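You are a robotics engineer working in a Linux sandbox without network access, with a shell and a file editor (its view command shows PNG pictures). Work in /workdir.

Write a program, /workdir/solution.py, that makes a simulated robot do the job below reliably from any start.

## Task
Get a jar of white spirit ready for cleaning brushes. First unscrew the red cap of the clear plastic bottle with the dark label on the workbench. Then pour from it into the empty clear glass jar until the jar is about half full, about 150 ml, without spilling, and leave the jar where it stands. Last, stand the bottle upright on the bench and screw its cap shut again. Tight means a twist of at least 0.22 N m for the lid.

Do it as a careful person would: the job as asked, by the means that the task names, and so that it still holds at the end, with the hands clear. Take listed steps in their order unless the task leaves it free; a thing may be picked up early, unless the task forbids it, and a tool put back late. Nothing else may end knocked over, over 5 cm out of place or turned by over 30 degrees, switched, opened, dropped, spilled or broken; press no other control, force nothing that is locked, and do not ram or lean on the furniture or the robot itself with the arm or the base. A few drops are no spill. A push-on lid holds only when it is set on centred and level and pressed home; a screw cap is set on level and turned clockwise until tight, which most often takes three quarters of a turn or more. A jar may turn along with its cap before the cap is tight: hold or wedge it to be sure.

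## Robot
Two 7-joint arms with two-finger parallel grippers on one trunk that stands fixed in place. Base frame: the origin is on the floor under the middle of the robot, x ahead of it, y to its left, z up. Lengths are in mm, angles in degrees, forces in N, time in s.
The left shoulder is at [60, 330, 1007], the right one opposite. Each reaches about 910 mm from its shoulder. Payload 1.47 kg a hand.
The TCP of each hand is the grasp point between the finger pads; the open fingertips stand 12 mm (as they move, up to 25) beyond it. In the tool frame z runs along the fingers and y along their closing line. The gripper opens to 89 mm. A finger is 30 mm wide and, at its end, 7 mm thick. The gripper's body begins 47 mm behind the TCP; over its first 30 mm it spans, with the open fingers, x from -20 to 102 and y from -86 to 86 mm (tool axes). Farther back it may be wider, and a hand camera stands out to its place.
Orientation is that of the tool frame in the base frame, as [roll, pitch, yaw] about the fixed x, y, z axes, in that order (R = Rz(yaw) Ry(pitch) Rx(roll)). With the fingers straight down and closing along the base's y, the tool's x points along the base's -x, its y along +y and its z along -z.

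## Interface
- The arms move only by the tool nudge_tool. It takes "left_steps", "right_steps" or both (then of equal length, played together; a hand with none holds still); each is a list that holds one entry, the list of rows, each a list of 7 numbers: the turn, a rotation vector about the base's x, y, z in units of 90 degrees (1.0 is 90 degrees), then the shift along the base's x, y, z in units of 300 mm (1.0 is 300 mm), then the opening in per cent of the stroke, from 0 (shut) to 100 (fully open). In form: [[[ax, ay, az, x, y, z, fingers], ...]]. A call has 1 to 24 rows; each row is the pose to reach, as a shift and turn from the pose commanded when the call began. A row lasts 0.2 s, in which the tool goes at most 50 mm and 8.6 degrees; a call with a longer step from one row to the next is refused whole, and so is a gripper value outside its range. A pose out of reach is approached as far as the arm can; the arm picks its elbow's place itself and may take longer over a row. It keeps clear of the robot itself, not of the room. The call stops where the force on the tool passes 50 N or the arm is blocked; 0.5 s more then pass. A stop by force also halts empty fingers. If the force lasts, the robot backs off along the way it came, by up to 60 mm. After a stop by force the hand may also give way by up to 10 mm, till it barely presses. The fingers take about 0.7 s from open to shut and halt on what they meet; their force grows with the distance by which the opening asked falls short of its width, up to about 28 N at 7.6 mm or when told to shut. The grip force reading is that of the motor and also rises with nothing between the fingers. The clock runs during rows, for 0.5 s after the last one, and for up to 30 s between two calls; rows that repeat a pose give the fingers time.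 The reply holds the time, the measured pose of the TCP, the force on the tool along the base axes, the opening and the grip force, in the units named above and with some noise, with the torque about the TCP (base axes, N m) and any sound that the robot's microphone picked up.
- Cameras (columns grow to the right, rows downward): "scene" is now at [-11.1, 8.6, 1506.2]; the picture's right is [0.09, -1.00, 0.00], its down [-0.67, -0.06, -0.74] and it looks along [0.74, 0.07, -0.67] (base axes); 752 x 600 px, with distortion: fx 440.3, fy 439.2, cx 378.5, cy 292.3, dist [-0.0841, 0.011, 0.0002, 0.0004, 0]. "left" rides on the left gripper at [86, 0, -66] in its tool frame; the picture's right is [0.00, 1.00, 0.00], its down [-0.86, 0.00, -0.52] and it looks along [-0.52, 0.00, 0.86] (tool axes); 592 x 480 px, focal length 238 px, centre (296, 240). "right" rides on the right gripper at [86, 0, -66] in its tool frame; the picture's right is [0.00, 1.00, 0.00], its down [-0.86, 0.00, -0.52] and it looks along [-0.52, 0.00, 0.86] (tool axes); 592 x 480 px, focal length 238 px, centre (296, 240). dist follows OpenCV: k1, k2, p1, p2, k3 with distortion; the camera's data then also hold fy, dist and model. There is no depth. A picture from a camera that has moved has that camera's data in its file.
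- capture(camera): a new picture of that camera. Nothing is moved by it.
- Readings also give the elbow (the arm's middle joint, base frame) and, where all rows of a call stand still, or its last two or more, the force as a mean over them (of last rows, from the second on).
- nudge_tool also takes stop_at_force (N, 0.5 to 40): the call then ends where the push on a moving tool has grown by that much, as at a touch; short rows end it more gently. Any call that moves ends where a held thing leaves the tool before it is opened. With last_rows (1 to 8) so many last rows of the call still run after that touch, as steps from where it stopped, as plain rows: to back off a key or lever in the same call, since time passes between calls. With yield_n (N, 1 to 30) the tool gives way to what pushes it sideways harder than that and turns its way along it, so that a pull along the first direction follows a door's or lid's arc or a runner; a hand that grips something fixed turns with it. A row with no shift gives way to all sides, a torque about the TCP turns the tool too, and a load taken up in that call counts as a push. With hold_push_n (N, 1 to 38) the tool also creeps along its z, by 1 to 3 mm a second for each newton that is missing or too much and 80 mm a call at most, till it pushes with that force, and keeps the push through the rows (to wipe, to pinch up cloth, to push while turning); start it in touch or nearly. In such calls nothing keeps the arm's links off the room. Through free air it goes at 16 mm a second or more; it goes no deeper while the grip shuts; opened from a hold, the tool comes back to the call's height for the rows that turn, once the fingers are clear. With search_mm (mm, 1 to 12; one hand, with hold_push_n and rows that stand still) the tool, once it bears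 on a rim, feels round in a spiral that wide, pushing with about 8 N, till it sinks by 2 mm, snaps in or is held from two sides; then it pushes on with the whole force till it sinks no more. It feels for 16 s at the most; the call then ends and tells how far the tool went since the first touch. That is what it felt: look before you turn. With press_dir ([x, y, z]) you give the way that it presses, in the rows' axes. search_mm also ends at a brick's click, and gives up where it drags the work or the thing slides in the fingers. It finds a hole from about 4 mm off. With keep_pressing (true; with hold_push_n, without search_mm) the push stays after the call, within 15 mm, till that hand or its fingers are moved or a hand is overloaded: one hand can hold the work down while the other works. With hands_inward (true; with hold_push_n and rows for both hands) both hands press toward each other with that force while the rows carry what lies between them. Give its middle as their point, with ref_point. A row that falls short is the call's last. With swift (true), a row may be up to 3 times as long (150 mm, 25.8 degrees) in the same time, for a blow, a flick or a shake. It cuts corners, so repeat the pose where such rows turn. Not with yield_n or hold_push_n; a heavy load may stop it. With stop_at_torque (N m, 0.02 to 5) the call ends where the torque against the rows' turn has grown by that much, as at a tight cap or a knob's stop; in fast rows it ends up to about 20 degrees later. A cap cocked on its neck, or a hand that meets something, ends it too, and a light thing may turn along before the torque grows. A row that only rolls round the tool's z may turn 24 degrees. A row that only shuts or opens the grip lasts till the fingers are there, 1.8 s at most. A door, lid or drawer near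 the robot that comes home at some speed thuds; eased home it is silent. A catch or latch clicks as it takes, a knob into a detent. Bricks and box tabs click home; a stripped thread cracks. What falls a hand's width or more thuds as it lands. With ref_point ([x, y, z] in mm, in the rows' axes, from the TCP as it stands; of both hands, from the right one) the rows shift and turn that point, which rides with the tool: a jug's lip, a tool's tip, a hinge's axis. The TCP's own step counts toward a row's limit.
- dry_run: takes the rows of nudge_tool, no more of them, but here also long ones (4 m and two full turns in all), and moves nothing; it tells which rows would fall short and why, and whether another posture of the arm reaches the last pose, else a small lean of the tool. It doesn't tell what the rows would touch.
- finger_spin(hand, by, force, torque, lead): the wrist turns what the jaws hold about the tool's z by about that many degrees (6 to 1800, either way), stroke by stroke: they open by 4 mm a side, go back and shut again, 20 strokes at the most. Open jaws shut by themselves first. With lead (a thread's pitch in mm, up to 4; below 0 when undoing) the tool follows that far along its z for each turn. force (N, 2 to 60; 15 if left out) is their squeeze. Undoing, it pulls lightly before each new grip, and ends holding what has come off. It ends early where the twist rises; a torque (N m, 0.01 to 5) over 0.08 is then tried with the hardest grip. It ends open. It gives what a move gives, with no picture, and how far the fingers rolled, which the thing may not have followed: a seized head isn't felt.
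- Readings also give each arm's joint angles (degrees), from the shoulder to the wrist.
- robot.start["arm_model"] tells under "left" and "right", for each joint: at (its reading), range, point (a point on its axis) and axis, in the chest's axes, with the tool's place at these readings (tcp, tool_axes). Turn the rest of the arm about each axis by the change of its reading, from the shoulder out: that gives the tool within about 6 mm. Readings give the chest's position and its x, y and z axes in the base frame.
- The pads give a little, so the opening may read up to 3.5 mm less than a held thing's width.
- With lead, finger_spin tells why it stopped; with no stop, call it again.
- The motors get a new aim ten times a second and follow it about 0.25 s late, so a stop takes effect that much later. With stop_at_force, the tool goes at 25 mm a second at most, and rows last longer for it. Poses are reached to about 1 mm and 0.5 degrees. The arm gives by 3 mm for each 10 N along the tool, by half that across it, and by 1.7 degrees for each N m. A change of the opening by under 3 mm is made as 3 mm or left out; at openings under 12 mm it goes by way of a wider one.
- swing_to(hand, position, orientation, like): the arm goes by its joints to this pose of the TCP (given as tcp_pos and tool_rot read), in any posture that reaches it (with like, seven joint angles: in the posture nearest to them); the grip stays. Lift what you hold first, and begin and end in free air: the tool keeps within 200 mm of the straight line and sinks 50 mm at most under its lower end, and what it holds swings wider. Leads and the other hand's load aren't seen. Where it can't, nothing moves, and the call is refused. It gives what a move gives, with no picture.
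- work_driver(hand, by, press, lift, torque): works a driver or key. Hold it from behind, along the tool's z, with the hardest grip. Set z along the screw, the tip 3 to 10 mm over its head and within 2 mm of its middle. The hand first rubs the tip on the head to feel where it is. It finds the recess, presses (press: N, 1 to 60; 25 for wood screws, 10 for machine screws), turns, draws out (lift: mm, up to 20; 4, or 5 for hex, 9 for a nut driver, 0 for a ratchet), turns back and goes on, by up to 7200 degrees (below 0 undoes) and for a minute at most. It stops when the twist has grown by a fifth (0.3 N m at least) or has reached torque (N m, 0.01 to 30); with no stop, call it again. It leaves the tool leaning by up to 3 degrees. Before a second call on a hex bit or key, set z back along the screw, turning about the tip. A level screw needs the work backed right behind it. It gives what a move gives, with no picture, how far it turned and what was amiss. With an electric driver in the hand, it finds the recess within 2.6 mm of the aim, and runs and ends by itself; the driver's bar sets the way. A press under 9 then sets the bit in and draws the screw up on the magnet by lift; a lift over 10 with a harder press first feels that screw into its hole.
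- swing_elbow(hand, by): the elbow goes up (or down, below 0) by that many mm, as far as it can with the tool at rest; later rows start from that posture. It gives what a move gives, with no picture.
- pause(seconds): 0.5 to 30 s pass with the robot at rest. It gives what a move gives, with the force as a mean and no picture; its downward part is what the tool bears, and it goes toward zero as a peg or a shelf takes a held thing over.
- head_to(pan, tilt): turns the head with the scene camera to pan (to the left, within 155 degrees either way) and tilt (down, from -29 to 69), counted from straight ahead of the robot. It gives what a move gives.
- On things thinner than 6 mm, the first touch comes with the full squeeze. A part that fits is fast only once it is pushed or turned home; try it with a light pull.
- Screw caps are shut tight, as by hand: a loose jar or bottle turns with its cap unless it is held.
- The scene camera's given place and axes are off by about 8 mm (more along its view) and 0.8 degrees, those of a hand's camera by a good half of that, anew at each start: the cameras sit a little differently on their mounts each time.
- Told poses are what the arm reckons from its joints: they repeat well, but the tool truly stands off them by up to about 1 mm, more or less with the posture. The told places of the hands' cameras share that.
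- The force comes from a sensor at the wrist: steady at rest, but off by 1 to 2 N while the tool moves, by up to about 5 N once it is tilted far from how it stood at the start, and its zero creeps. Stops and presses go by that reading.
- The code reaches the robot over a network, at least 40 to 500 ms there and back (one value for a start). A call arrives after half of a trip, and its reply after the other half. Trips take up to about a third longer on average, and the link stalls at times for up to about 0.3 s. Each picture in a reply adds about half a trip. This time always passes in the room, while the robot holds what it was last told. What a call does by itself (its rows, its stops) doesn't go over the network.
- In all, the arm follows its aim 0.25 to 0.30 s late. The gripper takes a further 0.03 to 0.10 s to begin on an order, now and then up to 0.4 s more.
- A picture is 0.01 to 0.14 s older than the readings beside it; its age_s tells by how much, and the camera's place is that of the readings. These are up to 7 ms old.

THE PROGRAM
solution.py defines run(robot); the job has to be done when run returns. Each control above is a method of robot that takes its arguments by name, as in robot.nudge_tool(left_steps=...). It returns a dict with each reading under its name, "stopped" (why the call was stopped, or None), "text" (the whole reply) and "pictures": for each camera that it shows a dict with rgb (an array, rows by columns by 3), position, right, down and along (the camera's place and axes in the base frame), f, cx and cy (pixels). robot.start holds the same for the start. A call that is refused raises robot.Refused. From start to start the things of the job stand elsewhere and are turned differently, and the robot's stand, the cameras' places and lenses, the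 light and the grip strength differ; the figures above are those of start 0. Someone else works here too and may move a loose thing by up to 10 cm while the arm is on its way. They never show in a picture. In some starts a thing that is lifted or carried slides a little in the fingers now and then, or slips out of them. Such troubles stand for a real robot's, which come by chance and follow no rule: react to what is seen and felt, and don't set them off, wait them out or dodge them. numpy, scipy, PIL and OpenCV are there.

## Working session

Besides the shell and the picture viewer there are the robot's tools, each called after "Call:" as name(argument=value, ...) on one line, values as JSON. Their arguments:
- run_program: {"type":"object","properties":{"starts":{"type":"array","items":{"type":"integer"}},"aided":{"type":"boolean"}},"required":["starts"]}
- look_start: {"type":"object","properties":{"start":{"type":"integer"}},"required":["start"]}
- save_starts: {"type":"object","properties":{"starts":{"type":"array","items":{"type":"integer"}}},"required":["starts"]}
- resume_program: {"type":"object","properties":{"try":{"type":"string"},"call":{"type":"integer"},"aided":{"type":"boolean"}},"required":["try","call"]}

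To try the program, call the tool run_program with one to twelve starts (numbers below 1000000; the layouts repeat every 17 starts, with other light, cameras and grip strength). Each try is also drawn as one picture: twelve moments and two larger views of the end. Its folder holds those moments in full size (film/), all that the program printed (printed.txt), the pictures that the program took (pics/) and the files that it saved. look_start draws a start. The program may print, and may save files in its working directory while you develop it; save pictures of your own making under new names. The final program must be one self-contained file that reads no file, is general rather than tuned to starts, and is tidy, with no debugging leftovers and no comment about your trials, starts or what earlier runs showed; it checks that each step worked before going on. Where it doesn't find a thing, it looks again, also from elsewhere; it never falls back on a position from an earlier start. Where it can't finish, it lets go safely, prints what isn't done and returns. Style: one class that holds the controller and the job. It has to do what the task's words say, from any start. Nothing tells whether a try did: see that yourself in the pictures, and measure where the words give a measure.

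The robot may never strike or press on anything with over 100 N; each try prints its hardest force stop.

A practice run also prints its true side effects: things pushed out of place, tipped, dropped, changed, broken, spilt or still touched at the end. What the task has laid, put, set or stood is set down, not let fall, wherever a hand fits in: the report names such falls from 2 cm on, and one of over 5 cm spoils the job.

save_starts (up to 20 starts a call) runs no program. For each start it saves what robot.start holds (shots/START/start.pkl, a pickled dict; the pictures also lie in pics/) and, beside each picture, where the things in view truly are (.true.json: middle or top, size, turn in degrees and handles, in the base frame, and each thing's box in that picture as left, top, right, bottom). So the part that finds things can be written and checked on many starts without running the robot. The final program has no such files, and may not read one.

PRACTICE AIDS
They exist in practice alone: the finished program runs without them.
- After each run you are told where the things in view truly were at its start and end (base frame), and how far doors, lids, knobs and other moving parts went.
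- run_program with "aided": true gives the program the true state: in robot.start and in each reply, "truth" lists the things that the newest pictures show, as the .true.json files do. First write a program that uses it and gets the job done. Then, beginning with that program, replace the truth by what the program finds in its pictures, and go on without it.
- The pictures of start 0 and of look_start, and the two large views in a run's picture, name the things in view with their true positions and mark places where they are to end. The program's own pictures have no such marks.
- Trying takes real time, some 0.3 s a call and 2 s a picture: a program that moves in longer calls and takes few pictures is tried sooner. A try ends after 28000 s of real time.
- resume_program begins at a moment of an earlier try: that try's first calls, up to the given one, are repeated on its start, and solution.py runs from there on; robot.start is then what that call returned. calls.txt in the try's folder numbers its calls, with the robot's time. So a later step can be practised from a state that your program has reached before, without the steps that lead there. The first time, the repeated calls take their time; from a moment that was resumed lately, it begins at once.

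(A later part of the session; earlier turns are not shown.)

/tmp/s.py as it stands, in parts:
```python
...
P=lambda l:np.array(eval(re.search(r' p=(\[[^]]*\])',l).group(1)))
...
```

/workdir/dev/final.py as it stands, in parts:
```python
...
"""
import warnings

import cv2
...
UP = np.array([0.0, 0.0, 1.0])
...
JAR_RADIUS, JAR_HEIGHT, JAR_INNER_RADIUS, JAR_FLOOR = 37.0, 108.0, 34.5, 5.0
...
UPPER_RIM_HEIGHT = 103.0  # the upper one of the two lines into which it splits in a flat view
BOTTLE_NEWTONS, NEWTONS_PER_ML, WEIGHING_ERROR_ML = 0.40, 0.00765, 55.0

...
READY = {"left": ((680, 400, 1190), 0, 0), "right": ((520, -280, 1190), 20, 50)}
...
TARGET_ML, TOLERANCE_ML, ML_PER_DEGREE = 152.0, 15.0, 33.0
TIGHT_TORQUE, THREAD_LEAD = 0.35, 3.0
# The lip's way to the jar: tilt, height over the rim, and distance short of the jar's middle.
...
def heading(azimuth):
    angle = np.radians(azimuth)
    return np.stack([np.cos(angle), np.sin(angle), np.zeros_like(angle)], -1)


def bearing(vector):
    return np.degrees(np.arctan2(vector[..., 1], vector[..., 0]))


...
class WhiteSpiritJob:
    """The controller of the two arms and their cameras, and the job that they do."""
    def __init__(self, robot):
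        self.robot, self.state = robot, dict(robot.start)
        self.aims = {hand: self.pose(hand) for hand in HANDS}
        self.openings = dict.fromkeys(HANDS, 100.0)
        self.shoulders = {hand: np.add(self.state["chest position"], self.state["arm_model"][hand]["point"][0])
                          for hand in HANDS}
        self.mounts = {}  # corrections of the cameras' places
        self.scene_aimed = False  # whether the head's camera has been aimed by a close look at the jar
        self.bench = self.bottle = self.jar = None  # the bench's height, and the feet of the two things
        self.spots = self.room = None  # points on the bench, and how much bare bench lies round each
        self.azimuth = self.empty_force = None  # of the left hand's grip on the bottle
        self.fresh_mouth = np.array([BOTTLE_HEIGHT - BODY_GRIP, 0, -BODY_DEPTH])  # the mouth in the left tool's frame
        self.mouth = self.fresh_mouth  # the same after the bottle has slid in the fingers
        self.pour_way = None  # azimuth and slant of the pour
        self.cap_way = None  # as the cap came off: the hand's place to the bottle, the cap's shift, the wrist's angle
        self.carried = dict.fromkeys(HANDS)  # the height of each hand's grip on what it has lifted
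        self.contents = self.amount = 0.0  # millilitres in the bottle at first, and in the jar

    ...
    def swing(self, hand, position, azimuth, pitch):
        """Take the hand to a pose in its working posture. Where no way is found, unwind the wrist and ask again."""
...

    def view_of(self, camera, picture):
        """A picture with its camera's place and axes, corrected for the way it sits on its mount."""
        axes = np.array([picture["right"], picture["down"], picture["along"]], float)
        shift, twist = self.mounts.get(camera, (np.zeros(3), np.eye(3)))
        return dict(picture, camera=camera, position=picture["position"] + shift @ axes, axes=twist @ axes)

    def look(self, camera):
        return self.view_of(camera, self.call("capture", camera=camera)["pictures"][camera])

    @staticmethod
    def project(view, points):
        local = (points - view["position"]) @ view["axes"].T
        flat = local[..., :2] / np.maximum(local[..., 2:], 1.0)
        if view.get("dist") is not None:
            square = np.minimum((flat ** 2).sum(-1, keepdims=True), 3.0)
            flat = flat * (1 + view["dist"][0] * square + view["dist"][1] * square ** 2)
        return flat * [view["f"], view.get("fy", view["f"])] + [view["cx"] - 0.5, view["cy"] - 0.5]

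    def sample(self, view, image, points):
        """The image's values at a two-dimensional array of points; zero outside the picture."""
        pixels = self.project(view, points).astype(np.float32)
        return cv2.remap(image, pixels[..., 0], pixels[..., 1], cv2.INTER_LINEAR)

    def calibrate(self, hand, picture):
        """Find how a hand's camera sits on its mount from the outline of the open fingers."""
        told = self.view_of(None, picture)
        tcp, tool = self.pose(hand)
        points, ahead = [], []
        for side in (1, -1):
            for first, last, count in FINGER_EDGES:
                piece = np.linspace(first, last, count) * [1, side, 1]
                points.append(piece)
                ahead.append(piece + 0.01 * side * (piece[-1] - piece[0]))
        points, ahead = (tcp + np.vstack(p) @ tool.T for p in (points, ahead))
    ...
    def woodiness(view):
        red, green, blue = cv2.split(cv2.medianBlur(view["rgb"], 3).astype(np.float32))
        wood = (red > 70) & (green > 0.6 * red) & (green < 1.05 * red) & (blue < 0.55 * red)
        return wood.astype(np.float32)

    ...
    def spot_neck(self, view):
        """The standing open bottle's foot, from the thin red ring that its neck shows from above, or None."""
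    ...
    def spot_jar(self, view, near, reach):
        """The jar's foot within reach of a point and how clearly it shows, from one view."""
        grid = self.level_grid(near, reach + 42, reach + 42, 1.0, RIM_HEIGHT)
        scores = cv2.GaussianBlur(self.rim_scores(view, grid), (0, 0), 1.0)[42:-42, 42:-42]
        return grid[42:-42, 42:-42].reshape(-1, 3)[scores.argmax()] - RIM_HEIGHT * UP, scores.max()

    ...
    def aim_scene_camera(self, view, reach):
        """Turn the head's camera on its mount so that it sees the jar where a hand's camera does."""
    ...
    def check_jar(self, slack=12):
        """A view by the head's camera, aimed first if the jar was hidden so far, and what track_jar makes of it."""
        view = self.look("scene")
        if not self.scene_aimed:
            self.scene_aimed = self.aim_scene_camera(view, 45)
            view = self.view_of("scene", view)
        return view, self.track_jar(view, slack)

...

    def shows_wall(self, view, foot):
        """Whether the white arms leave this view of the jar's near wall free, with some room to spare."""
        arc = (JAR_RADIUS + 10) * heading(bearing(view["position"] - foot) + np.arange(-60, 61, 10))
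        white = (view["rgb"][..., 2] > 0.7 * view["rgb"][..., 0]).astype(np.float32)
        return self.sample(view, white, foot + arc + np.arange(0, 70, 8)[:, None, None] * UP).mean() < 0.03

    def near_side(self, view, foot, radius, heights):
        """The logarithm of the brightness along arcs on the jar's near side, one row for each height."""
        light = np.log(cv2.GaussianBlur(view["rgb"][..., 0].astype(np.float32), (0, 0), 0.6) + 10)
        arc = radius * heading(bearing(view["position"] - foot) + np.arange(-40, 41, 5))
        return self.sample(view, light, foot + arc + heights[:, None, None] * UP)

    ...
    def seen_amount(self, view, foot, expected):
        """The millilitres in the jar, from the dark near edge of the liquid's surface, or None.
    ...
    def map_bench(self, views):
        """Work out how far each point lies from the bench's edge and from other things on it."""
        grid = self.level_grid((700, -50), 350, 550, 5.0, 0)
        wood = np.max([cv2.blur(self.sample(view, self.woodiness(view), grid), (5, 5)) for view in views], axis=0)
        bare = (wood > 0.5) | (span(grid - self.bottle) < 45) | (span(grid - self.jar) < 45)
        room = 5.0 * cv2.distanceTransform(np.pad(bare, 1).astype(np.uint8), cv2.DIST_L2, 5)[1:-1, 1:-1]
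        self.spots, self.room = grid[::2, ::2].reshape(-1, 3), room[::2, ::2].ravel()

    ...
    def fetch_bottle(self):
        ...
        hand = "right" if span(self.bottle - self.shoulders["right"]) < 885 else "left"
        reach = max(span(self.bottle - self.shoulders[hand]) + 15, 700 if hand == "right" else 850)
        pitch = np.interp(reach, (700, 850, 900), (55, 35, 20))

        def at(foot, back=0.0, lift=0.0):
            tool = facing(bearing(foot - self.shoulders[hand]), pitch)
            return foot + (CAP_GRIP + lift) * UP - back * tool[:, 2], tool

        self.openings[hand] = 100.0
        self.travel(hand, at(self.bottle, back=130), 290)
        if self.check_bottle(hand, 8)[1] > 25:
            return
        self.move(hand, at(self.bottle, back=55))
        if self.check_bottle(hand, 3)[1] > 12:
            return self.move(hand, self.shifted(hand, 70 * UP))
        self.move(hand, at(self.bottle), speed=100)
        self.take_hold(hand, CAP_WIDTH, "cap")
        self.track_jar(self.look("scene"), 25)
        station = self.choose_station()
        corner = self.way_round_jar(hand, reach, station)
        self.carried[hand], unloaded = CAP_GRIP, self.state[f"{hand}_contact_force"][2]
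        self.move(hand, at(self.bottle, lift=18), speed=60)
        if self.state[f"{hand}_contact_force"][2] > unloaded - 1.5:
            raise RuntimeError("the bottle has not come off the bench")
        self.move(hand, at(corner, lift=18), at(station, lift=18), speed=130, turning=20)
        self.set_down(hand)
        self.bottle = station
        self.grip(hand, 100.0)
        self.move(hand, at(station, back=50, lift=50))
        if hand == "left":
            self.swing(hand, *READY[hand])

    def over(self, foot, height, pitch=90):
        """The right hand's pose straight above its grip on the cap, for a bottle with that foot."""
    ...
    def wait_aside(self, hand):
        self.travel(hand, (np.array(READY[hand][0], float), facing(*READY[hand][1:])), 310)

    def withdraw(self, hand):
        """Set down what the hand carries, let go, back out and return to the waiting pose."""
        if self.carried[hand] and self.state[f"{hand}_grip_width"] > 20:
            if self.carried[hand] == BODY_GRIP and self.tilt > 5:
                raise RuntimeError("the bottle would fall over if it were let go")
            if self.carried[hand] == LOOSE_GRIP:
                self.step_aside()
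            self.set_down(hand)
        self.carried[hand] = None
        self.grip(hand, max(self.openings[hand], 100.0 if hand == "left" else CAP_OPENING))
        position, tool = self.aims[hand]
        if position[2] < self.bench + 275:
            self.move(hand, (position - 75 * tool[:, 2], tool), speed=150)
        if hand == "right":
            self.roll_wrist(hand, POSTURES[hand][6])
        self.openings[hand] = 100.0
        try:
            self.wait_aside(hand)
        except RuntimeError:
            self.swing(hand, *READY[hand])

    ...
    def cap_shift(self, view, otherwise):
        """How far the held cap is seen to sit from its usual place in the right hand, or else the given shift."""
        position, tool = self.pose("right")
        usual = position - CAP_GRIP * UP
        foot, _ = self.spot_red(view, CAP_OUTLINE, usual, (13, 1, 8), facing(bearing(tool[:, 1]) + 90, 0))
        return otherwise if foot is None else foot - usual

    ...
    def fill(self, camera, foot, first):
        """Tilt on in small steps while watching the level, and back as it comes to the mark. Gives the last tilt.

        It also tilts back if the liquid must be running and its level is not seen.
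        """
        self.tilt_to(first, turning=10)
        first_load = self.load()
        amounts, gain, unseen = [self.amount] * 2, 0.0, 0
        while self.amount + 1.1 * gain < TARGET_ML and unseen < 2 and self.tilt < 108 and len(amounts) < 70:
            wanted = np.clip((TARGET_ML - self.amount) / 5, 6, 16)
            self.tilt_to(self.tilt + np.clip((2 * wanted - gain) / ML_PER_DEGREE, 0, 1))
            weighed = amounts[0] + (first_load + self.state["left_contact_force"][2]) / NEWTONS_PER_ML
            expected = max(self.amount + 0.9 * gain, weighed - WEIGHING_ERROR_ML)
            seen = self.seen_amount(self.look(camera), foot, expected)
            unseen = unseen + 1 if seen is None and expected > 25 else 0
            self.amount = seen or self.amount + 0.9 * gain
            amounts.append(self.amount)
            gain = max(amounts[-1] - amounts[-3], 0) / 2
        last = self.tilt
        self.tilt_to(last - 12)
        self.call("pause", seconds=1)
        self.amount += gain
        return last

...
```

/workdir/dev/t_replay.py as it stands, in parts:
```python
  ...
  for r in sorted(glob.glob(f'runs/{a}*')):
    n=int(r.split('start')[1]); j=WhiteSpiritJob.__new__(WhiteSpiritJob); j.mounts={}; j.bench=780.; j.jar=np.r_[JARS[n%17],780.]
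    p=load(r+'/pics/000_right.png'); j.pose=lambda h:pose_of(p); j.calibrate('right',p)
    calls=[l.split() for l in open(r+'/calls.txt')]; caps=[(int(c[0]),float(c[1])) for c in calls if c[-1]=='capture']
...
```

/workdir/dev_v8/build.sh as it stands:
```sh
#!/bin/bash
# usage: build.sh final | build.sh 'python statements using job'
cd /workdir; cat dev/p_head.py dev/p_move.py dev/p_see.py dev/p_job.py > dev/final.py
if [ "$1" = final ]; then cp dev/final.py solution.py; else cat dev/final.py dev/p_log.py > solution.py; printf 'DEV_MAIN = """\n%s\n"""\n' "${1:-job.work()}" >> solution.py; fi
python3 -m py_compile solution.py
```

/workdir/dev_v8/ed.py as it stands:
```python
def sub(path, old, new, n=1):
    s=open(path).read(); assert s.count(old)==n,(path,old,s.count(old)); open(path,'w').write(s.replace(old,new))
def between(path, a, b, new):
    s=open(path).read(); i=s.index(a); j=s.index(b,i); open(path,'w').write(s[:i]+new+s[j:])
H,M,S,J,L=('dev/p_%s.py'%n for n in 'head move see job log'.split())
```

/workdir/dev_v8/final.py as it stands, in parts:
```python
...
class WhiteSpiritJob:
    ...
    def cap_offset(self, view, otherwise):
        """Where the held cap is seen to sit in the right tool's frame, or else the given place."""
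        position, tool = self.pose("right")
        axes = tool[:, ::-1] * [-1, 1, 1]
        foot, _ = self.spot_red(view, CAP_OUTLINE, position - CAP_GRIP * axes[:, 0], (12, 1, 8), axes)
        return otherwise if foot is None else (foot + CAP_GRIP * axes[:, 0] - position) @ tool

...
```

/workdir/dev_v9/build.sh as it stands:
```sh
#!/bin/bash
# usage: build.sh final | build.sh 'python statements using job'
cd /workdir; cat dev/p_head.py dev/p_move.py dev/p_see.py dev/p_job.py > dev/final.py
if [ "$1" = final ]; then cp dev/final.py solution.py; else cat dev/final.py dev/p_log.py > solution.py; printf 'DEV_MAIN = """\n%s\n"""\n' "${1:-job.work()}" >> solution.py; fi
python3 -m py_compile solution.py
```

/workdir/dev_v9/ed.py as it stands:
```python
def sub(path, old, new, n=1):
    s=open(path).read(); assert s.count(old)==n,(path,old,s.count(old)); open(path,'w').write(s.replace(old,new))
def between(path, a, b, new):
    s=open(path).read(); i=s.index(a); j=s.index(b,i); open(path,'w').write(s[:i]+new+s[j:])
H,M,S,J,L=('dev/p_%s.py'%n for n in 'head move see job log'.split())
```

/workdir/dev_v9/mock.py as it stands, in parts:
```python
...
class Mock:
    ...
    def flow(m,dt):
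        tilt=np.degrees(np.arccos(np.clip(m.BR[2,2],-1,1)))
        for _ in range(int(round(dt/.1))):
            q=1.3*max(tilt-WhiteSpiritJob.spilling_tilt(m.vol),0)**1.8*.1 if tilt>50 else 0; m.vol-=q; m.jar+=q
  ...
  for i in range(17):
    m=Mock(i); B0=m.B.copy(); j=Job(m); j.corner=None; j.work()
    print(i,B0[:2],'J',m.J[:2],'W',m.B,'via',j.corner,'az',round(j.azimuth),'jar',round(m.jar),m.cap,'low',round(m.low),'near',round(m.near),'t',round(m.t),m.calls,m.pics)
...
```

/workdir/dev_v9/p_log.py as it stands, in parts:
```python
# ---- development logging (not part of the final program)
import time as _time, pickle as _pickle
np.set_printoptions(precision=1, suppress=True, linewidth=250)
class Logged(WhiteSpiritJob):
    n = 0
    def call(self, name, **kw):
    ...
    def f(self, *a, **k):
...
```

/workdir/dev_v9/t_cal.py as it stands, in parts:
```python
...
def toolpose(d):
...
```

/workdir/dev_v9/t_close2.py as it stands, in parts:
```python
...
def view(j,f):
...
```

```bash
cd /workdir && cat > /tmp/e.py <<'EOF'
import sys; sys.path.insert(0,'dev')
from ed import *
sub(H,'import warnings\n','import time\nimport warnings\nfrom contextlib import suppress\n')
sub(H,'TIGHT_TORQUE, THREAD_LEAD =','POUR_STEP_SECONDS = 1.5  # the least time from one look at the level to the next, for the flow to follow the tilt\nTIGHT_TORQUE, THREAD_LEAD =')
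sub(J,'''        if hand == "left":
            self.swing(hand, *READY[hand])

''','''        self.rest(hand)

''')
sub(J,'''    def withdraw(self, hand):''','''    def rest(self, hand):
        """Take the empty hand to its waiting pose, and the arm back into its working posture."""
        self.openings[hand] = 100.0
        with suppress(RuntimeError):
            self.wait_aside(hand)
        self.swing(hand, *READY[hand])

    def withdraw(self, hand):''')
sub(J,'''        self.openings[hand] = 100.0
        try:
            self.wait_aside(hand)
        except RuntimeError:
            self.swing(hand, *READY[hand])
''','''        self.rest(hand)
''')
sub(J,'''            wanted = np.clip((TARGET_ML - self.amount) / 5, 6, 16)
''','''            wanted, due = np.clip((TARGET_ML - self.amount) / 5, 6, 16), self.state["time"] + POUR_STEP_SECONDS
''')
sub(J,'''            seen = self.seen_amount(self.look(camera), foot, expected)
''','''            time.sleep(max(due - self.state["time"], 0))
            seen = self.seen_amount(self.look(camera), foot, expected)
''')
between(S,'    def shows_wall(self','    def near_side(self','''    def shows_wall(self, view, foot):
        """Whether the arms, far paler than the bench, leave this view of the jar's near wall free and some more."""
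        paleness = view["rgb"][..., 2] / (view["rgb"][..., 0] + np.float32(1))
        bench = self.sample(view, paleness, self.spots[None, self.room > 30])
        arc = (JAR_RADIUS + 10) * heading(bearing(view["position"] - foot) + np.arange(-60, 61, 10))
        wall = self.sample(view, paleness, foot + arc + np.arange(0, 70, 8)[:, None, None] * UP)
        return np.mean(wall > 1.85 * np.percentile(bench[bench > 0], 25)) < 0.03

''')
EOF
python3 /tmp/e.py; dev/build.sh; awk 'length>120' dev/final.py
cat > dev/t_wall3.py <<'EOF'
import sys,glob,json
exec(open('dev/final.py').read())
from PIL import Image
JARS={0:(646,0),1:(725,244),2:(664,284),3:(715,193),4:(658,14),5:(547,304),6:(671,130),7:(778,324),8:(765,191),9:(596,41),10:(624,236),11:(709,26),12:(641,259),13:(746,174),14:(726,216),15:(552,-50),16:(621,-13)}
def load(f):
    pic=json.load(open(f[:-3]+'json')); pic['rgb']=np.array(Image.open(f).convert('RGB')); return pic
j=WhiteSpiritJob.__new__(WhiteSpiritJob); j.mounts={}; j.bench=780.
seen=set(); allv=[]
for r in sorted(glob.glob('runs/0[23]*_start*'),reverse=True):
    n=int(r.split('start')[1]); fs=sorted(glob.glob(r+'/pics/*_scene.png'))
    if n in seen or len(fs)<6 or n in (310,17): continue
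    seen.add(n); V=[j.view_of('scene',load(f)) for f in fs]
    sp=[j.spot_jar(v,np.r_[JARS[n%17],780.],35) for v in V]; foot,sc=max(sp,key=lambda s:s[1]); out=[]
    j.jar=j.bottle=foot; j.map_bench(V[:2]+[j.view_of('right',load(sorted(glob.glob(r+'/pics/*_right.png'))[1]))])
    for v,s in zip(V,sp):
        p=v["rgb"][..., 2] / (v["rgb"][..., 0] + np.float32(1)); b=j.sample(v,p,j.spots[None,j.room>30]); w=np.percentile(b[b>0],25)
        arc=(JAR_RADIUS+10)*heading(bearing(v["position"]-foot)+np.arange(-60,61,10)); q=j.sample(v,p,foot+arc+np.arange(0,70,8)[:,None,None]*UP)
        out.append('%.2f'%(np.percentile(q,97)/w)+('' if j.shows_wall(v,foot) else '*')); allv.append(np.percentile(q,97)/w)
    if n in (311,303,201,206,227,207,302): print(n,'%.2f'%w,' '.join(out))
print(np.histogram(allv,np.arange(1,3,.1)))
EOF
python3 dev/t_wall3.py
```

```text
311 0.25 1.31 2.73* 2.66* 2.71* 2.71* 1.33 1.34 2.72* 2.73* 2.80* 2.75* 2.76* 2.77* 2.76* 2.72* 2.71* 2.69* 1.66 1.66
303 0.31 2.84* 1.33 1.28 1.31 1.35 1.34 1.31 1.47 1.45 1.52 1.61 1.68 1.68 1.74 1.75 1.97* 1.74 1.76 1.76 1.80 1.74 1.74
302 0.32 2.07* 1.26 1.25 1.26 1.26 1.26 1.25 1.44 1.44 1.46 1.50 1.54 1.54 1.53 1.55 1.56 1.55 1.56 1.59 1.56 1.56 1.58 1.57
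201 0.32 1.27 1.28 1.25 1.28 1.27 1.30 1.31 1.97* 2.28* 2.36* 2.41* 2.34* 2.39* 2.39* 2.46* 2.45* 2.44* 2.44* 2.46* 2.46* 2.46* 2.45* 1.74 1.75
206 0.33 1.40 2.39* 2.41* 2.41* 2.41* 1.41 1.87* 2.74* 2.74* 1.66 1.68 1.71 2.74* 2.74* 1.71 1.70
227 0.30 1.27 1.32 1.33 1.31 1.30 1.31 1.30 1.31 2.31* 2.38* 2.38* 2.39* 2.39* 2.41* 2.43* 2.45* 2.44* 2.44* 2.44* 2.45* 2.45* 2.44* 2.44* 2.46* 2.47* 2.47* 2.08* 1.69
207 0.34 2.91* 1.29 1.28 1.29 1.28 1.31 1.30 2.19* 1.65
(array([  0,   0, 103, 140,  54, 113, 165,  50,   2,   3,   2,   1,   1,
        10,  33,   9,  14,  17,   6]), array([1. , 1.1, 1.2, 1.3, 1.4, 1.5, 1.6, 1.7, 1.8, 1.9, 2. , 2.1, 2.2,
       2.3, 2.4, 2.5, 2.6, 2.7, 2.8, 2.9]))
```

```bash
cd /workdir && sed -i 's/wall > 1.85 \*/wall > 2 */' dev/p_see.py && dev/build.sh && cat > /tmp/t.py <<'EOF'
import sys,glob,json
exec(open('dev/final.py').read())
from PIL import Image
def load(f):
    pic=json.load(open(f[:-3]+'json')); pic['rgb']=np.array(Image.open(f).convert('RGB')); return pic
j=WhiteSpiritJob.__new__(WhiteSpiritJob); j.mounts={}; j.bench=780.
r='runs/037_start311/pics/'; T=[]; V=[]
for f in ('000_scene','000_left','000_right','007_right','008_scene'):
    v=j.view_of('x',load(r+f+'.png')); V.append(v); im=v['rgb'].copy(); w=j.woodiness(v)>0; im[w]=im[w]*[.3,.6,.3]+[0,90,0]; T.append(cv2.resize(im,(500,400)))
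j.jar=np.array([547,304,780.]); j.bottle=np.array([639,54,780.]); j.map_bench(V)
m=j.room.reshape(111,71).T[::-1,::-1]; T.append(cv2.resize(cv2.applyColorMap(np.clip(m*2,0,255).astype(np.uint8),cv2.COLORMAP_JET)[...,::-1],(500,400),interpolation=0))
Image.fromarray(np.vstack([np.hstack(T[:3]),np.hstack(T[3:])])).save('/tmp/a.png')
EOF
python3 /tmp/t.py
```

```text
(no output)
```

View /tmp/a.png

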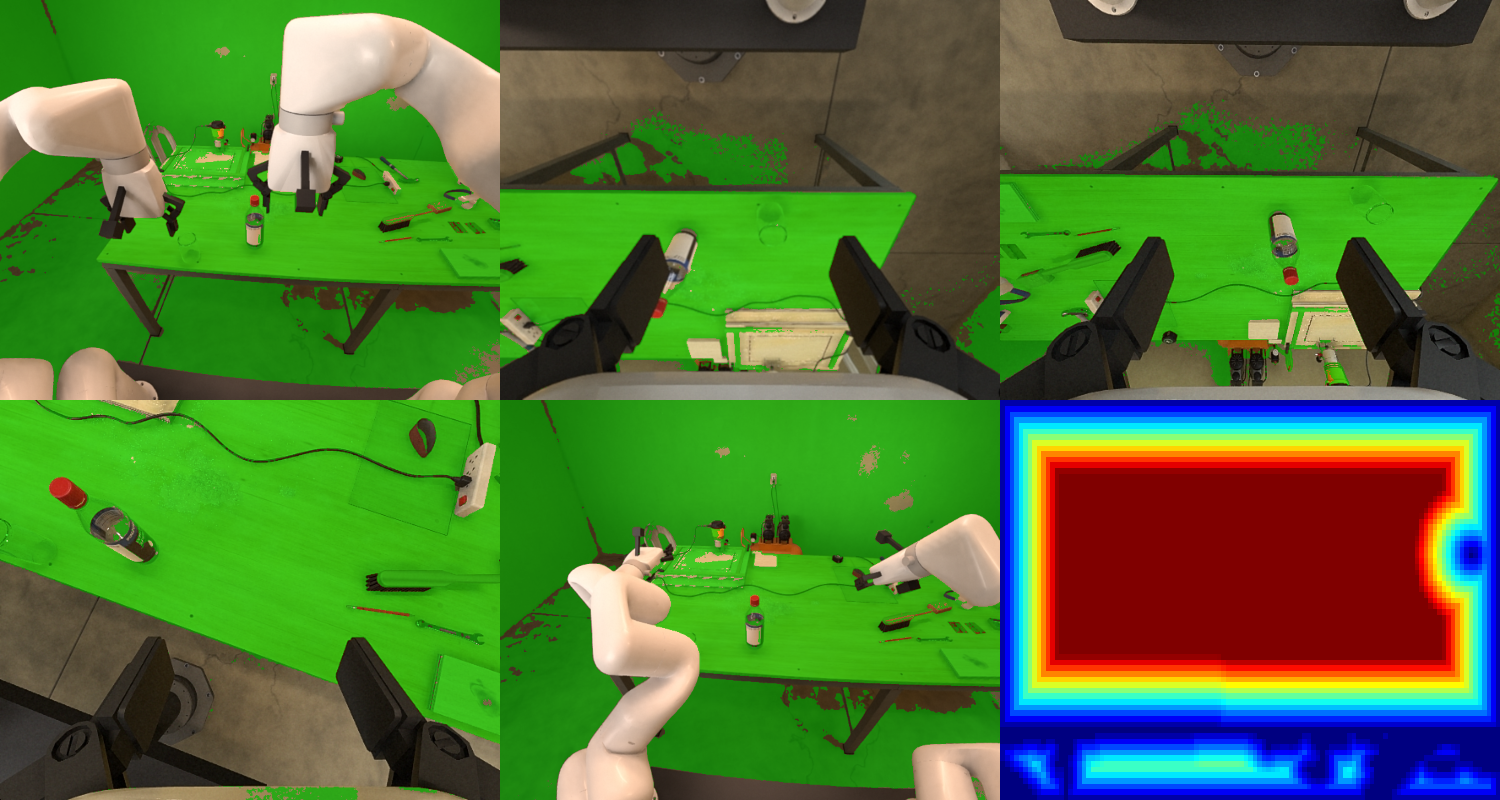

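```bash
cd /workdir && cat > dev/t_wb.py <<'EOF'
import sys,glob,json
import numpy as np
from PIL import Image
np.set_printoptions(precision=3,suppress=True,linewidth=200)
def est(f):
    c=np.array(Image.open(f).convert('RGB')).reshape(-1,3).astype(np.float32); y=(c[:,1]-c[:,2])*(c[:,0]<250)
    w=np.median(c[y>=np.percentile(y,96)],0); return np.r_[w[0],w[1:]/w[0],np.percentile(y,96)/np.percentile(y,99)]
for cam in ('scene','left','right'):
    rows={}
    for f in sorted(glob.glob(f'runs/*/pics/000_{cam}.png')+glob.glob(f'shots/*/pics/*{cam}.png')):
        n=int(f.split('/')[1].split('start')[-1])
        if n not in rows: rows[n]=est(f)
    A=np.array(list(rows.values())); print(cam,len(A)); print(np.percentile(A,[0,2,10,50,90,98,100],axis=0).T)
for n in (311,300,305,309):
    for cam in ('scene','left','right'):
        A=np.array([est(f) for f in sorted(glob.glob(f'runs/037_start{n}/pics/*_{cam}.png'))]); print(n,cam,A[0],A.min(0),A.max(0))
EOF
python3 dev/t_wb.py; cat dev/t_survey.py; cat dev/t_reg.py
```

```text
scene 115
[[135.    169.4   181.    200.    218.6   231.    241.   ]
 [  0.698   0.756   0.771   0.792   0.816   0.823   0.85 ]
 [  0.251   0.277   0.286   0.305   0.325   0.333   0.358]
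 [  0.928   0.936   0.942   0.955   0.963   0.968   0.972]]
left 115
[[156.    168.    181.    201.    222.    238.72  245.   ]
 [  0.73    0.737   0.764   0.788   0.815   0.842   0.847]
 [  0.255   0.262   0.279   0.298   0.319   0.341   0.346]
 [  0.681   0.938   0.952   0.96    0.97    0.972   0.977]]
right 115
[[169.    172.28  179.4   200.    219.6   231.44  243.   ]
 [  0.725   0.754   0.767   0.795   0.817   0.846   0.869]
 [  0.246   0.277   0.281   0.3     0.318   0.337   0.364]
 [  0.927   0.931   0.952   0.96    0.969   0.972   0.98 ]]
311 scene [215.      0.698   0.251   0.959] [214.      0.696   0.248   0.948] [215.      0.702   0.257   0.959]
311 left [203.      0.783   0.296   0.96 ] [196.      0.778   0.288   0.934] [215.      0.798   0.333   0.97 ]
311 right [195.      0.79    0.292   0.959] [185.      0.778   0.272   0.959] [208.      0.808   0.322   0.971]
300 scene [194.      0.789   0.299   0.948] [189.      0.778   0.289   0.946] [194.      0.789   0.302   0.957]
300 left [181.      0.807   0.298   0.957] [177.      0.794   0.294   0.943] [210.      0.816   0.383   0.979]
300 right [211.      0.768   0.287   0.961] [187.      0.743   0.257   0.961] [222.      0.775   0.292   0.989]
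305 scene [217.      0.779   0.295   0.953] [214.      0.771   0.287   0.943] [218.      0.779   0.3     0.953]
305 left [173.      0.792   0.295   0.977] [160.      0.775   0.273   0.946] [191.      0.8     0.35    0.978]
305 right [176.      0.83    0.312   0.967] [164.      0.816   0.287   0.928] [197.      0.862   0.379   0.978]
309 scene [197.      0.807   0.31    0.96 ] [195.      0.797   0.301   0.949] [197.      0.807   0.311   0.96 ]
309 left [217.      0.788   0.304   0.953] [206.      0.786   0.304   0.935] [239.      0.812   0.354   0.963]
309 right [209.      0.789   0.306   0.961] [178.      0.774   0.284   0.959] [228.      0.793   0.327   0.989]
import sys; sys.path.insert(0,'dev')
from t_reg import *
lay="841,-271;646,0 780,-5;725,244 701,-103;664,284 675,-343;715,193 817,28;658,14 639,54;547,304 812,2;671,130 731,24;778,324 593,-193;765,191 643,-203;596,41 755,-96;624,236 614,-298;709,26 587,-164;641,259 689,-144;746,174 596,-332;726,216 680,-238;552,-50 655,-219;621,-13"
lay=[[np.array(eval(p)+(780.,)) for p in e.split(';')] for e in lay.split()]
def one(run):
    s=setup(run); B,J=lay[int(run.split('start')[1])%17]
    pics=sorted(glob.glob(run+'/pics/*.png'))[:5]
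    V=[s.view_of(f[:-4].split('_')[-1],load(f)) for f in pics]; rej=[]; fp=[]
    for f,view in zip(pics,V):
        for patch in s.red_patches(view):
            ray = np.r_[((patch[0] - patch[8]) / 2 - view["cx"]) / view["f"], ((patch[4] - patch[12]) / 2 - view["cy"]) / view["f"], 1] @ view["axes"]
            cap = view["position"] + ray * view["f"] * CAP_WIDTH / (patch[:8] + patch[8:]).min()
            foot, misfit = s.fit_outline([(view, patch)], CAPPED_OUTLINE, cap - 232 * UP, 300)
            true=np.linalg.norm(s.project(view,B+235*UP)-[(patch[0] - patch[8]) / 2,(patch[4] - patch[12]) / 2])<15
            ok=misfit<1.5 and s.shows_label(view,foot)
            if true and not ok: rej.append((f[-13:-4],round(float(misfit),1)))
            if ok and not true: fp.append((f[-13:-4],foot.round().tolist()))
    b=s.search_bottle(V)
    return run,None if b is None else b-B,rej,fp
if __name__=='__main__':
  R=Pool(2).map(one,[r for a in sys.argv[1:] for r in sorted(glob.glob(f'runs/{a}_start*'))])
  for r in R:
    if r[1] is None or np.abs(r[1]).max()>7 or r[2] or r[3]: print(*r)
  E=np.array([r[1] for r in R if r[1] is not None]); print(len(R),E.std(0),np.abs(E).max(0))
"""replay the red-thing detections of logged runs against the logged truth"""
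import sys,re; sys.path.insert(0,'dev')
from t_level import *
from multiprocessing import Pool
def captures(run):
    L=open(run+'/printed.txt').read().splitlines(); pics=[f for f in sorted(glob.glob(run+'/pics/*.png')) if '/000_' not in f]
    idx=[i for i,l in enumerate(L) if re.search(r' capture (left|right|scene)',l)]
    assert 0<=len(pics)-len(idx)<=1
    for i,f in zip(idx,pics):
        T={k:(np.array(eval(v),float),t) for k,v,t in re.findall(r'(bottle|jar|lid)=(\[[^]]*\])/(\w+)',L[i])}
        nxt=[]
        for l in L[i+1:]:
            if l.startswith('#'): break
            nxt.append(l)
        yield f,f[:-4].split('_')[-1],T,' '.join(nxt)
def one(run):
    s=setup(run); out=[]
    for f,cam,T,nxt in captures(run):
        d=load(f); v=s.view_of(cam,d)
        if ('check_bottle' in nxt or 'bottle is not where' in nxt or 'cap_height' in nxt) and 'lid' in T:
            B=T['lid'][0]-[0,0,235.3]; k=s.spot_red(v,CAPPED_OUTLINE,B+[3,3,0],(3,100,100))[0]; out.append(('capped'+cam,f,None if k is None else k-B))
        elif 'find_mouth' in nxt and 'bottle' in T and 'find_neck' not in nxt:
            p,R=toolpose(d); s.pose=lambda h:(p,R); s.look=lambda c:v
            if not hasattr(s,'mouth'): s.mouth=np.array([113.,0,0])
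            ok=s.find_mouth(); up=T['bottle'][1]=='0'
            out.append(('ring',f,(p+R@s.mouth*(1-121.7/np.linalg.norm(s.mouth))-T['bottle'][0])@R if ok else None))
        elif 'find_neck' in nxt and 'bottle' in T:
            p,R=toolpose(d); s.pose=lambda h:(p,R); s.look=lambda c:v; B=T['bottle'][0]-[0,0,121.7]; s.bottle=p*[1,1,0]+781*UP
            ok=s.find_neck(60); out.append(('neck',f,s.bottle-B if ok else None))
        elif 'cap_offset' in nxt and 'lid' in T:
            p,R=toolpose(d); s.pose=lambda h:(p,R); k=s.cap_offset(v)
            if np.linalg.norm(T['lid'][0]-p)<40: out.append(('held',f,None if k is None else (p+R@k-T['lid'][0]-[0,0,9.7])@R))
    return out
if __name__=='__main__':
    R=sum(Pool(2).map(one,[r for a in sys.argv[1:] for r in sorted(glob.glob(f'runs/{a}_start*'))]),[])
    for kind in sorted({r[0] for r in R}):
        E=np.array([r[2] for r in R if r[0]==kind and r[2] is not None]); print(kind,len(E),E.mean(0),E.std(0),np.abs(E).max(0),'missed',[r[1][5:-4].replace('/pics','') for r in R if r[0]==kind and r[2] is None])
        print('   worst',[(r[1][5:-4].replace('/pics',''),r[2].round(0).tolist()) for r in sorted([r for r in R if r[0]==kind and r[2] is not None],key=lambda r:-np.linalg.norm(r[2]))[:4]])
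```

```bash
cd /workdir && python3 dev/t_survey.py 031 033 037 > /tmp/before.txt 2>&1; cat > /tmp/e.py <<'EOF'
import sys; sys.path.insert(0,'dev')
from ed import *
sub(H,'BOTTLE_NEWTONS, NEWTONS_PER_ML,','BENCH_HUE = np.array([1.0, 0.79, 0.30])  # red, green and blue of the wood, without a colour cast\nBOTTLE_NEWTONS, NEWTONS_PER_ML,')
sub(M,'''        self.mounts = {}  # corrections of the cameras' places
''','''        self.mounts = {}  # corrections of the cameras' places
        self.gains = {camera: self.balance(picture["rgb"]) for camera, picture in self.state["pictures"].items()}
''')
between(S,'    def view_of(self','    def look(self','''    @staticmethod
    def balance(rgb):
        """Gains that take the cast out of a camera's colours, going by the bench as the most yellow thing in view."""
        colours = rgb[rgb[..., 0] < 250].astype(float)
        yellow = colours[:, 1] - colours[:, 2]
        wood = np.median(colours[yellow >= np.percentile(yellow, 96)], axis=0)
        gains = BENCH_HUE * wood[0] / np.maximum(wood, 1)
        return gains if np.all(np.abs(gains - 1) < 0.35) else 1.0

    def view_of(self, camera, picture):
        """A picture with its camera's place and axes, corrected for its cast and the way it sits on its mount."""
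        axes = np.array([picture["right"], picture["down"], picture["along"]], float)
        shift, twist = self.mounts.get(camera, (np.zeros(3), np.eye(3)))
        rgb = np.minimum(picture["rgb"] * self.gains.get(camera, 1.0) + 0.5, 255).astype(np.uint8)
        return dict(picture, camera=camera, rgb=rgb, position=picture["position"] + shift @ axes, axes=twist @ axes)

''')
sub(S,'''        view = self.look("scene")
        if not self.scene_aimed:
            self.scene_aimed = self.aim_scene_camera(view, 45)
            view = self.view_of("scene", view)
''','''        if not self.scene_aimed:
            self.scene_aimed = self.aim_scene_camera(self.look("scene"), 45)
        view = self.look("scene")
''')
between(S,'    def shows_wall(self','    def near_side(self','''    def shows_wall(self, view, foot):
        """Whether the white arms leave this view of the jar's near wall free, with some room to spare."""
        arc = (JAR_RADIUS + 10) * heading(bearing(view["position"] - foot) + np.arange(-60, 61, 10))
        white = (view["rgb"][..., 2] > 0.64 * view["rgb"][..., 0]).astype(np.float32)
        return self.sample(view, white, foot + arc + np.arange(0, 70, 8)[:, None, None] * UP).mean() < 0.03

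''')
EOF
python3 /tmp/e.py; dev/build.sh; awk 'length>120' dev/final.py; sed -n 1,30p dev/t_level.py; cat /tmp/before.txt
```

```text
import sys,re; sys.path.insert(0,'dev')
from t_cal import *
from PIL import Image
def setup(run):
    s=P(); s.mounts={}
    for h in HANDS:
        d=load(f'{run}/pics/000_{h}.png'); s.pose=lambda h:toolpose(d); s.calibrate(h,d)
    return s
def unwrap(s,v,levels=np.arange(0,100,.5)):
    "rows: level (top=high); columns: angle round the jar's inner wall, 0 = nearest to the camera"
    a=bearing(v['position']-s.jar)+np.arange(-180,180,2.)
    pts=s.jar+levels[::-1,None,None]*UP+JAR_INNER_RADIUS*heading(a)[None]
    return s.sample(v,v['rgb'],pts)
if __name__=='__main__':
    run=sys.argv[1]; s=setup(run); J=np.array(list(map(float,sys.argv[2].split(','))))
    s.bench=J[2]; ims=[]
    for n in sys.argv[3:]:
        v=s.view_of('right',load(f'{run}/pics/{n}_right.png')); s.jar=J; j,q=s.spot_jar(v,J,20); s.jar=j
        print(n,j,round(float(q),2),s.seen_amount(v))
        u=unwrap(s,v); u[::20,:6]=(255,0,0); ims.append(u)
    while len(ims)%3: ims.append(0*u)
    Image.fromarray(np.vstack([np.hstack(ims[i:i+3]) for i in range(0,len(ims),3)])).resize((540*2,len(ims)//3*400),Image.LANCZOS).save('/tmp/a.png')
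runs/031_start206 [ 1.1 -0.   3.3] [] [('/000_left', [1634.0, -87.0, 566.0])]
runs/031_start209 [ 5.1  4.5 -6.9] [('/000_left', 1.8)] []
runs/031_start216 [-1.7  1.3  1.2] [('006_right', 0.3)] []
runs/031_start24 [-3.5 -3.4  0.9] [] [('/000_left', [1700.0, -71.0, 534.0]), ('000_scene', [1435.0, -628.0, 445.0])]
runs/033_start212 [ 0.8 -0.2  0.1] [('000_scene', 2.7)] []
runs/033_start216 [-1.6  1.3  1.1] [('006_right', 0.4)] []
runs/033_start24 [-3.6 -3.3  1. ] [] [('/000_left', [1700.0, -71.0, 534.0]), ('000_scene', [1435.0, -628.0, 445.0])]
runs/037_start300 [-0.5  0.8 -0.1] [] [('/000_left', [1796.0, -1365.0, 231.0])]
runs/037_start303 [0.1 1.  0.2] [('000_scene', 3.4)] [('000_scene', [1278.0, -605.0, 540.0]), ('007_scene', [1586.0, -736.0, 363.0])]
runs/037_start304 [ 2.7  1.9 -2.4] [('/000_left', 3.1)] [('000_right', [1413.0, -264.0, 590.0])]
runs/037_start306 [ 8.4  0.5 -4.6] [] []
runs/037_start309 [-1.5  2.4  1.3] [('/000_left', 1.6)] [('000_scene', [2360.0, 74.0, 289.0]), ('007_scene', [2396.0, 75.0, 276.0])]
runs/037_start311 [-3.2 -6.8  7.3] [('/000_left', 2.1)] []
26 [3.1 2.6 3. ] [8.4 6.8 7.3]
```

```bash
cd /workdir && cat > /tmp/e.py <<'EOF'
import sys; sys.path.insert(0,'dev')
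from ed import *
sub('dev/t_level.py','s=P(); s.mounts={}\n',"s=P(); s.mounts={}; s.gains={c:s.balance(load(f'{run}/pics/000_{c}.png')['rgb']) for c in ('scene','left','right')}\n")
G="j.gains={c:j.balance(np.array(Image.open(f'{r}/pics/000_{c}.png').convert('RGB'))) for c in ('scene','left','right')}"
sub('dev/t_end.py','j.bench=780.\n','j.bench=780.; '+G+'\n')
sub('dev/t_replay.py','j.jar=np.r_[JARS[n%17],780.]\n','j.jar=np.r_[JARS[n%17],780.]; '+G+'\n')
sub('dev/t_wall3.py','    seen.add(n); V=','    '+G+'\n    seen.add(n); V=')
sub('dev/t_wall3.py','w=np.percentile(b[b>0],25)','w=1')
sub('dev/t_wall3.py','np.arange(1,3,.1)','np.arange(.3,1,.02)')
sub('dev/t_reg.py','''        elif 'cap_offset' in nxt and 'lid' in T:
            p,R=toolpose(d); s.pose=lambda h:(p,R); k=s.cap_offset(v)
            if np.linalg.norm(T['lid'][0]-p)<40: out.append(('held',f,None if k is None else (p+R@k-T['lid'][0]-[0,0,9.7])@R))''','''        elif ('cap_offset' in nxt or 'cap_shift' in nxt) and 'lid' in T:
            p,R=toolpose(d); s.pose=lambda h:(p,R); k=s.cap_shift(v,None)
            if np.linalg.norm(T['lid'][0]-p)<40: out.append(('held',f,None if k is None else (p+k-T['lid'][0]-[0,0,9.7])@R))
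            if T['lid'][0][2]>1060 and 'bottle' in T and T['bottle'][0][2]<904:
                s.bench=780.; B=T['bottle'][0]*[1,1,0]+780*UP; s.bottle=B+[2,-2,0]; k=s.spot_neck(v); out.append(('neck above',f,None if k is None else k-B))''')
EOF
python3 /tmp/e.py; python3 dev/t_survey.py 031 033 037; python3 dev/t_wall3.py; python3 dev/t_reg.py 031 033; python3 dev/t_end.py 037; python3 dev/t_replay.py 037
```

```text
runs/031_start206 [ 0.9 -0.2  3.6] [] [('/000_left', [1634.0, -87.0, 566.0])]
runs/031_start209 [ 5.1  4.5 -6.9] [('/000_left', 1.8)] []
runs/031_start216 [-1.9  1.2  1.2] [('006_right', 0.3)] []
runs/031_start218 [ 0.1 -0.4 -0.3] [('007_right', 0.3)] []
runs/031_start24 [-3.7 -3.5  1.1] [] [('/000_left', [1700.0, -71.0, 534.0])]
runs/033_start212 [ 0.8 -0.2  0.2] [('000_scene', 2.7)] []
runs/033_start216 [-1.8  1.3  1.2] [('006_right', 0.4)] []
runs/033_start24 [-3.9 -3.3  1.2] [] [('/000_left', [1700.0, -71.0, 534.0])]
runs/037_start300 [-0.5  0.7 -0.2] [] [('/000_left', [1756.0, -1327.0, 252.0])]
runs/037_start303 [0.1 1.1 0.5] [('000_scene', 3.1), ('006_right', 0.3)] [('/000_left', [1752.0, 71.0, 525.0]), ('000_scene', [1482.0, -702.0, 418.0]), ('007_scene', [1675.0, -776.0, 312.0])]
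runs/037_start304 [ 2.7  1.9 -2.4] [('/000_left', 3.1)] [('000_right', [1413.0, -264.0, 590.0])]
runs/037_start306 [ 8.   0.6 -4.2] [] []
runs/037_start309 [-1.6  2.4  1.3] [('/000_left', 1.6)] [('000_scene', [2360.0, 74.0, 289.0]), ('007_scene', [2364.0, 74.0, 292.0])]
runs/037_start311 [-3.  -6.5  7. ] [('/000_left', 2.1)] []
26 [3.  2.6 3. ] [8.  6.5 7. ]
311 1.00 0.40 0.82* 0.82* 0.82* 0.82* 0.40 0.40 0.82* 0.82* 0.84* 0.83* 0.83* 0.83* 0.83* 0.82* 0.81* 0.81* 0.49 0.50
303 1.00 0.88* 0.41 0.40 0.40 0.41 0.41 0.40 0.45 0.44 0.46 0.49 0.51 0.51 0.53 0.53 0.60 0.53 0.54 0.53 0.55 0.52 0.53
302 1.00 0.70* 0.41 0.41 0.41 0.41 0.41 0.41 0.47 0.47 0.48 0.49 0.50 0.50 0.50 0.51 0.51 0.51 0.51 0.52 0.51 0.51 0.51 0.51
201 1.00 0.40 0.41 0.41 0.41 0.40 0.41 0.41 0.62* 0.72* 0.74* 0.76* 0.74* 0.75* 0.75* 0.77* 0.77* 0.77* 0.77* 0.77* 0.77* 0.77* 0.77* 0.55 0.55
206 1.00 0.42 0.72* 0.73* 0.73* 0.73* 0.42 0.56 0.82* 0.83* 0.50 0.50 0.51 0.83* 0.82* 0.51 0.51
227 1.00 0.40 0.41 0.42 0.41 0.40 0.40 0.40 0.40 0.71* 0.73* 0.73* 0.73* 0.73* 0.74* 0.75* 0.75* 0.75* 0.75* 0.75* 0.75* 0.75* 0.75* 0.75* 0.76* 0.76* 0.76* 0.64* 0.52
207 1.00 0.92* 0.41 0.40 0.40 0.40 0.41 0.40 0.68* 0.51
(array([  0,   0,   0,   0,  54, 131,  45,  46,  50,  71, 121,  79,  25,
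         5,   1,   1,   0,   1,   2,   1,   2,   9,  18,  12,   3,  12,
        16,   5,   9,   0,   6,   1,   2,   0]), array([0.3 , 0.32, 0.34, 0.36, 0.38, 0.4 , 0.42, 0.44, 0.46, 0.48, 0.5 ,
       0.52, 0.54, 0.56, 0.58, 0.6 , 0.62, 0.64, 0.66, 0.68, 0.7 , 0.72,
       0.74, 0.76, 0.78, 0.8 , 0.82, 0.84, 0.86, 0.88, 0.9 , 0.92, 0.94,
       0.96, 0.98]))
cappedleft 14 [-2.1  1.2  1.3] [0.8 0.9 0.6] [3.3 2.6 2.2] missed []
   worst [('033_start201/035_left', [-3.0, 2.0, 2.0]), ('031_start24/036_left', [-3.0, 2.0, 1.0]), ('033_start24/036_left', [-3.0, 3.0, 1.0]), ('031_start201/035_left', [-2.0, 2.0, 2.0])]
cappedright 76 [1.1 0.6 0.9] [1.  0.9 0.5] [3.3 2.1 1.8] missed []
   worst [('033_start212/159_right', [3.0, 0.0, 1.0]), ('033_start212/022_right', [3.0, 0.0, 2.0]), ('033_start212/010_right', [3.0, 0.0, 1.0]), ('031_start201/025_right', [3.0, 1.0, 1.0])]
held 36 [1.7 0.4 0. ] [0.8 0.6 0.7] [3.1 1.6 2. ] missed []
   worst [('033_start17/129_right', [3.0, 1.0, -0.0]), ('033_start216/130_right', [3.0, 1.0, -0.0]), ('031_start216/130_right', [3.0, 1.0, -0.0]), ('033_start17/127_right', [3.0, 1.0, -1.0])]
neck 68 [-0.7  0.5  0.5] [1.5 1.6 0.7] [3.9 4.3 1.8] missed []
   worst [('033_start5/140_left', [4.0, -4.0, 1.0]), ('033_start212/049_left', [-3.0, 4.0, 0.0]), ('033_start212/047_left', [-3.0, 4.0, 0.0]), ('033_start212/063_left', [-3.0, 3.0, 1.0])]
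neck above 27 [-1.4  0.2  0. ] [0.8 0.5 0. ] [2.7 1.4 0. ] missed []
   worst [('031_start5/147_right', [-3.0, -0.0, 0.0]), ('031_start206/157_right', [-3.0, -0.0, 0.0]), ('031_start5/052_right', [-3.0, -0.0, 0.0]), ('033_start5/147_right', [-2.0, 0.0, 0.0])]
ring 112 [0.2 0.3 5. ] [0.7 0.7 2.2] [ 2.2  1.6 12.6] missed []
   worst [('031_start22/115_left', [2.0, -1.0, 13.0]), ('031_start5/265_left', [1.0, 1.0, 11.0]), ('033_start5/131_left', [1.0, 1.0, 11.0]), ('033_start17/107_left', [1.0, 0.0, 9.0])]
runs/037_start300 measured (own scene picture, last frame) [168, 167] said ['168']
runs/037_start301 measured (own scene picture, last frame) [154, 153] said ['152']
runs/037_start302 measured (own scene picture, last frame) [150, 152] said ['150']
runs/037_start303 measured (own scene picture, last frame) [146, 146] said ['145']
runs/037_start304 measured (own scene picture, last frame) [146, 145] said ['147']
runs/037_start305 measured (own scene picture, last frame) [149, 153] said ['150']
runs/037_start306 measured (own scene picture, last frame) [154, 154] said ['155']
runs/037_start307 measured (own scene picture, last frame) [165, 168] said ['167']
runs/037_start308 measured (own scene picture, last frame) [160, 160] said ['159']
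runs/037_start309 measured (own scene picture, last frame) [162, 166] said ['164']
runs/037_start310 measured (own scene picture, last frame) [None, None] said ['0']
runs/037_start311 measured (own scene picture, last frame) [186, 194] said ['190', '190', '190']
300 scene 0.0:- 1.0:- 2.1:- 3.2:- 4.3:16 5.4:28 6.5:49 7.5:67 8.6:88 9.7:103 10.8:116 11.9:127 13.0:132 14.1:142 15.1:139 16.2:146 17.3:145 18.4:159 => 168
301 right 0.0:- 1.0:- 2.0:13 3.0:13 4.0:22 5.0:36 6.0:59 7.0:71 7.9:81 8.9:104 9.9:115 10.9:133 11.9:140 => 154
302 scene 0.0:- 1.9:- 3.7:- 5.5:23 7.3:46 9.2:66 10.9:82 12.8:96 14.7:104 16.6:115 18.4:121 20.3:134 22.2:143 => 150
303 scene 0.0:- 1.5:- 3.0:13 4.6:20 6.1:42 7.7:59 9.2:77 10.7:98 12.3:113 13.8:127 15.4:135 16.9:146 => 146
304 scene 0.0:- 1.8:- 3.6:- 5.4:- 7.2:45 9.0:67 10.9:85 12.7:95 14.5:105 16.3:113 18.1:123 19.9:135 21.7:146 => 146
305 scene 0.0:- 1.5:- 3.1:- 4.6:29 6.2:56 7.7:76 9.3:90 10.8:106 12.4:117 13.9:131 15.4:130 17.0:141 18.5:144 20.1:151 => 149
306 scene 0.0:- 1.1:- 2.2:15 3.2:24 4.3:43 5.4:60 6.5:77 7.6:98 8.6:114 9.7:128 10.8:130 11.9:139 13.0:147 => 154
307 right 0.0:- 1.2:- 2.4:- 3.6:38 4.7:48 5.9:74 7.0:103 33.9:116 35.1:121 36.2:128 37.4:136 38.5:143 39.7:148 => 165
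308 right 0.0:- 1.0:- 2.0:- 3.1:- 4.1:12 5.1:32 6.2:58 7.2:77 8.2:94 9.2:107 10.2:124 11.3:133 12.3:130 13.3:147 => 160
309 right 0.0:- 1.0:- 2.0:- 3.0:12 4.0:24 5.0:46 6.1:65 7.1:80 8.1:96 9.1:111 10.1:126 11.2:137 12.2:144 => 162
310 
311 scene 0.0:- 1.2:- 2.5:- 3.7:- 4.9:- 6.2:- 7.6:- 8.8:- 10.1:- => None
```

```bash
cd /workdir && python3 - <<'EOF'
import sys; sys.path.insert(0,'dev')
from ed import *
sub('dev/mock.py',"m=Mock(i); B0","m=Mock(i); time.sleep=lambda s:(m.flow(s),setattr(m,'t',m.t+s)); B0")
EOF
python3 dev/mock.py | grep "job is" | sort | uniq -c; dev/build.sh
```

```text
     17 The job is done. The jar holds about 144 ml.
```

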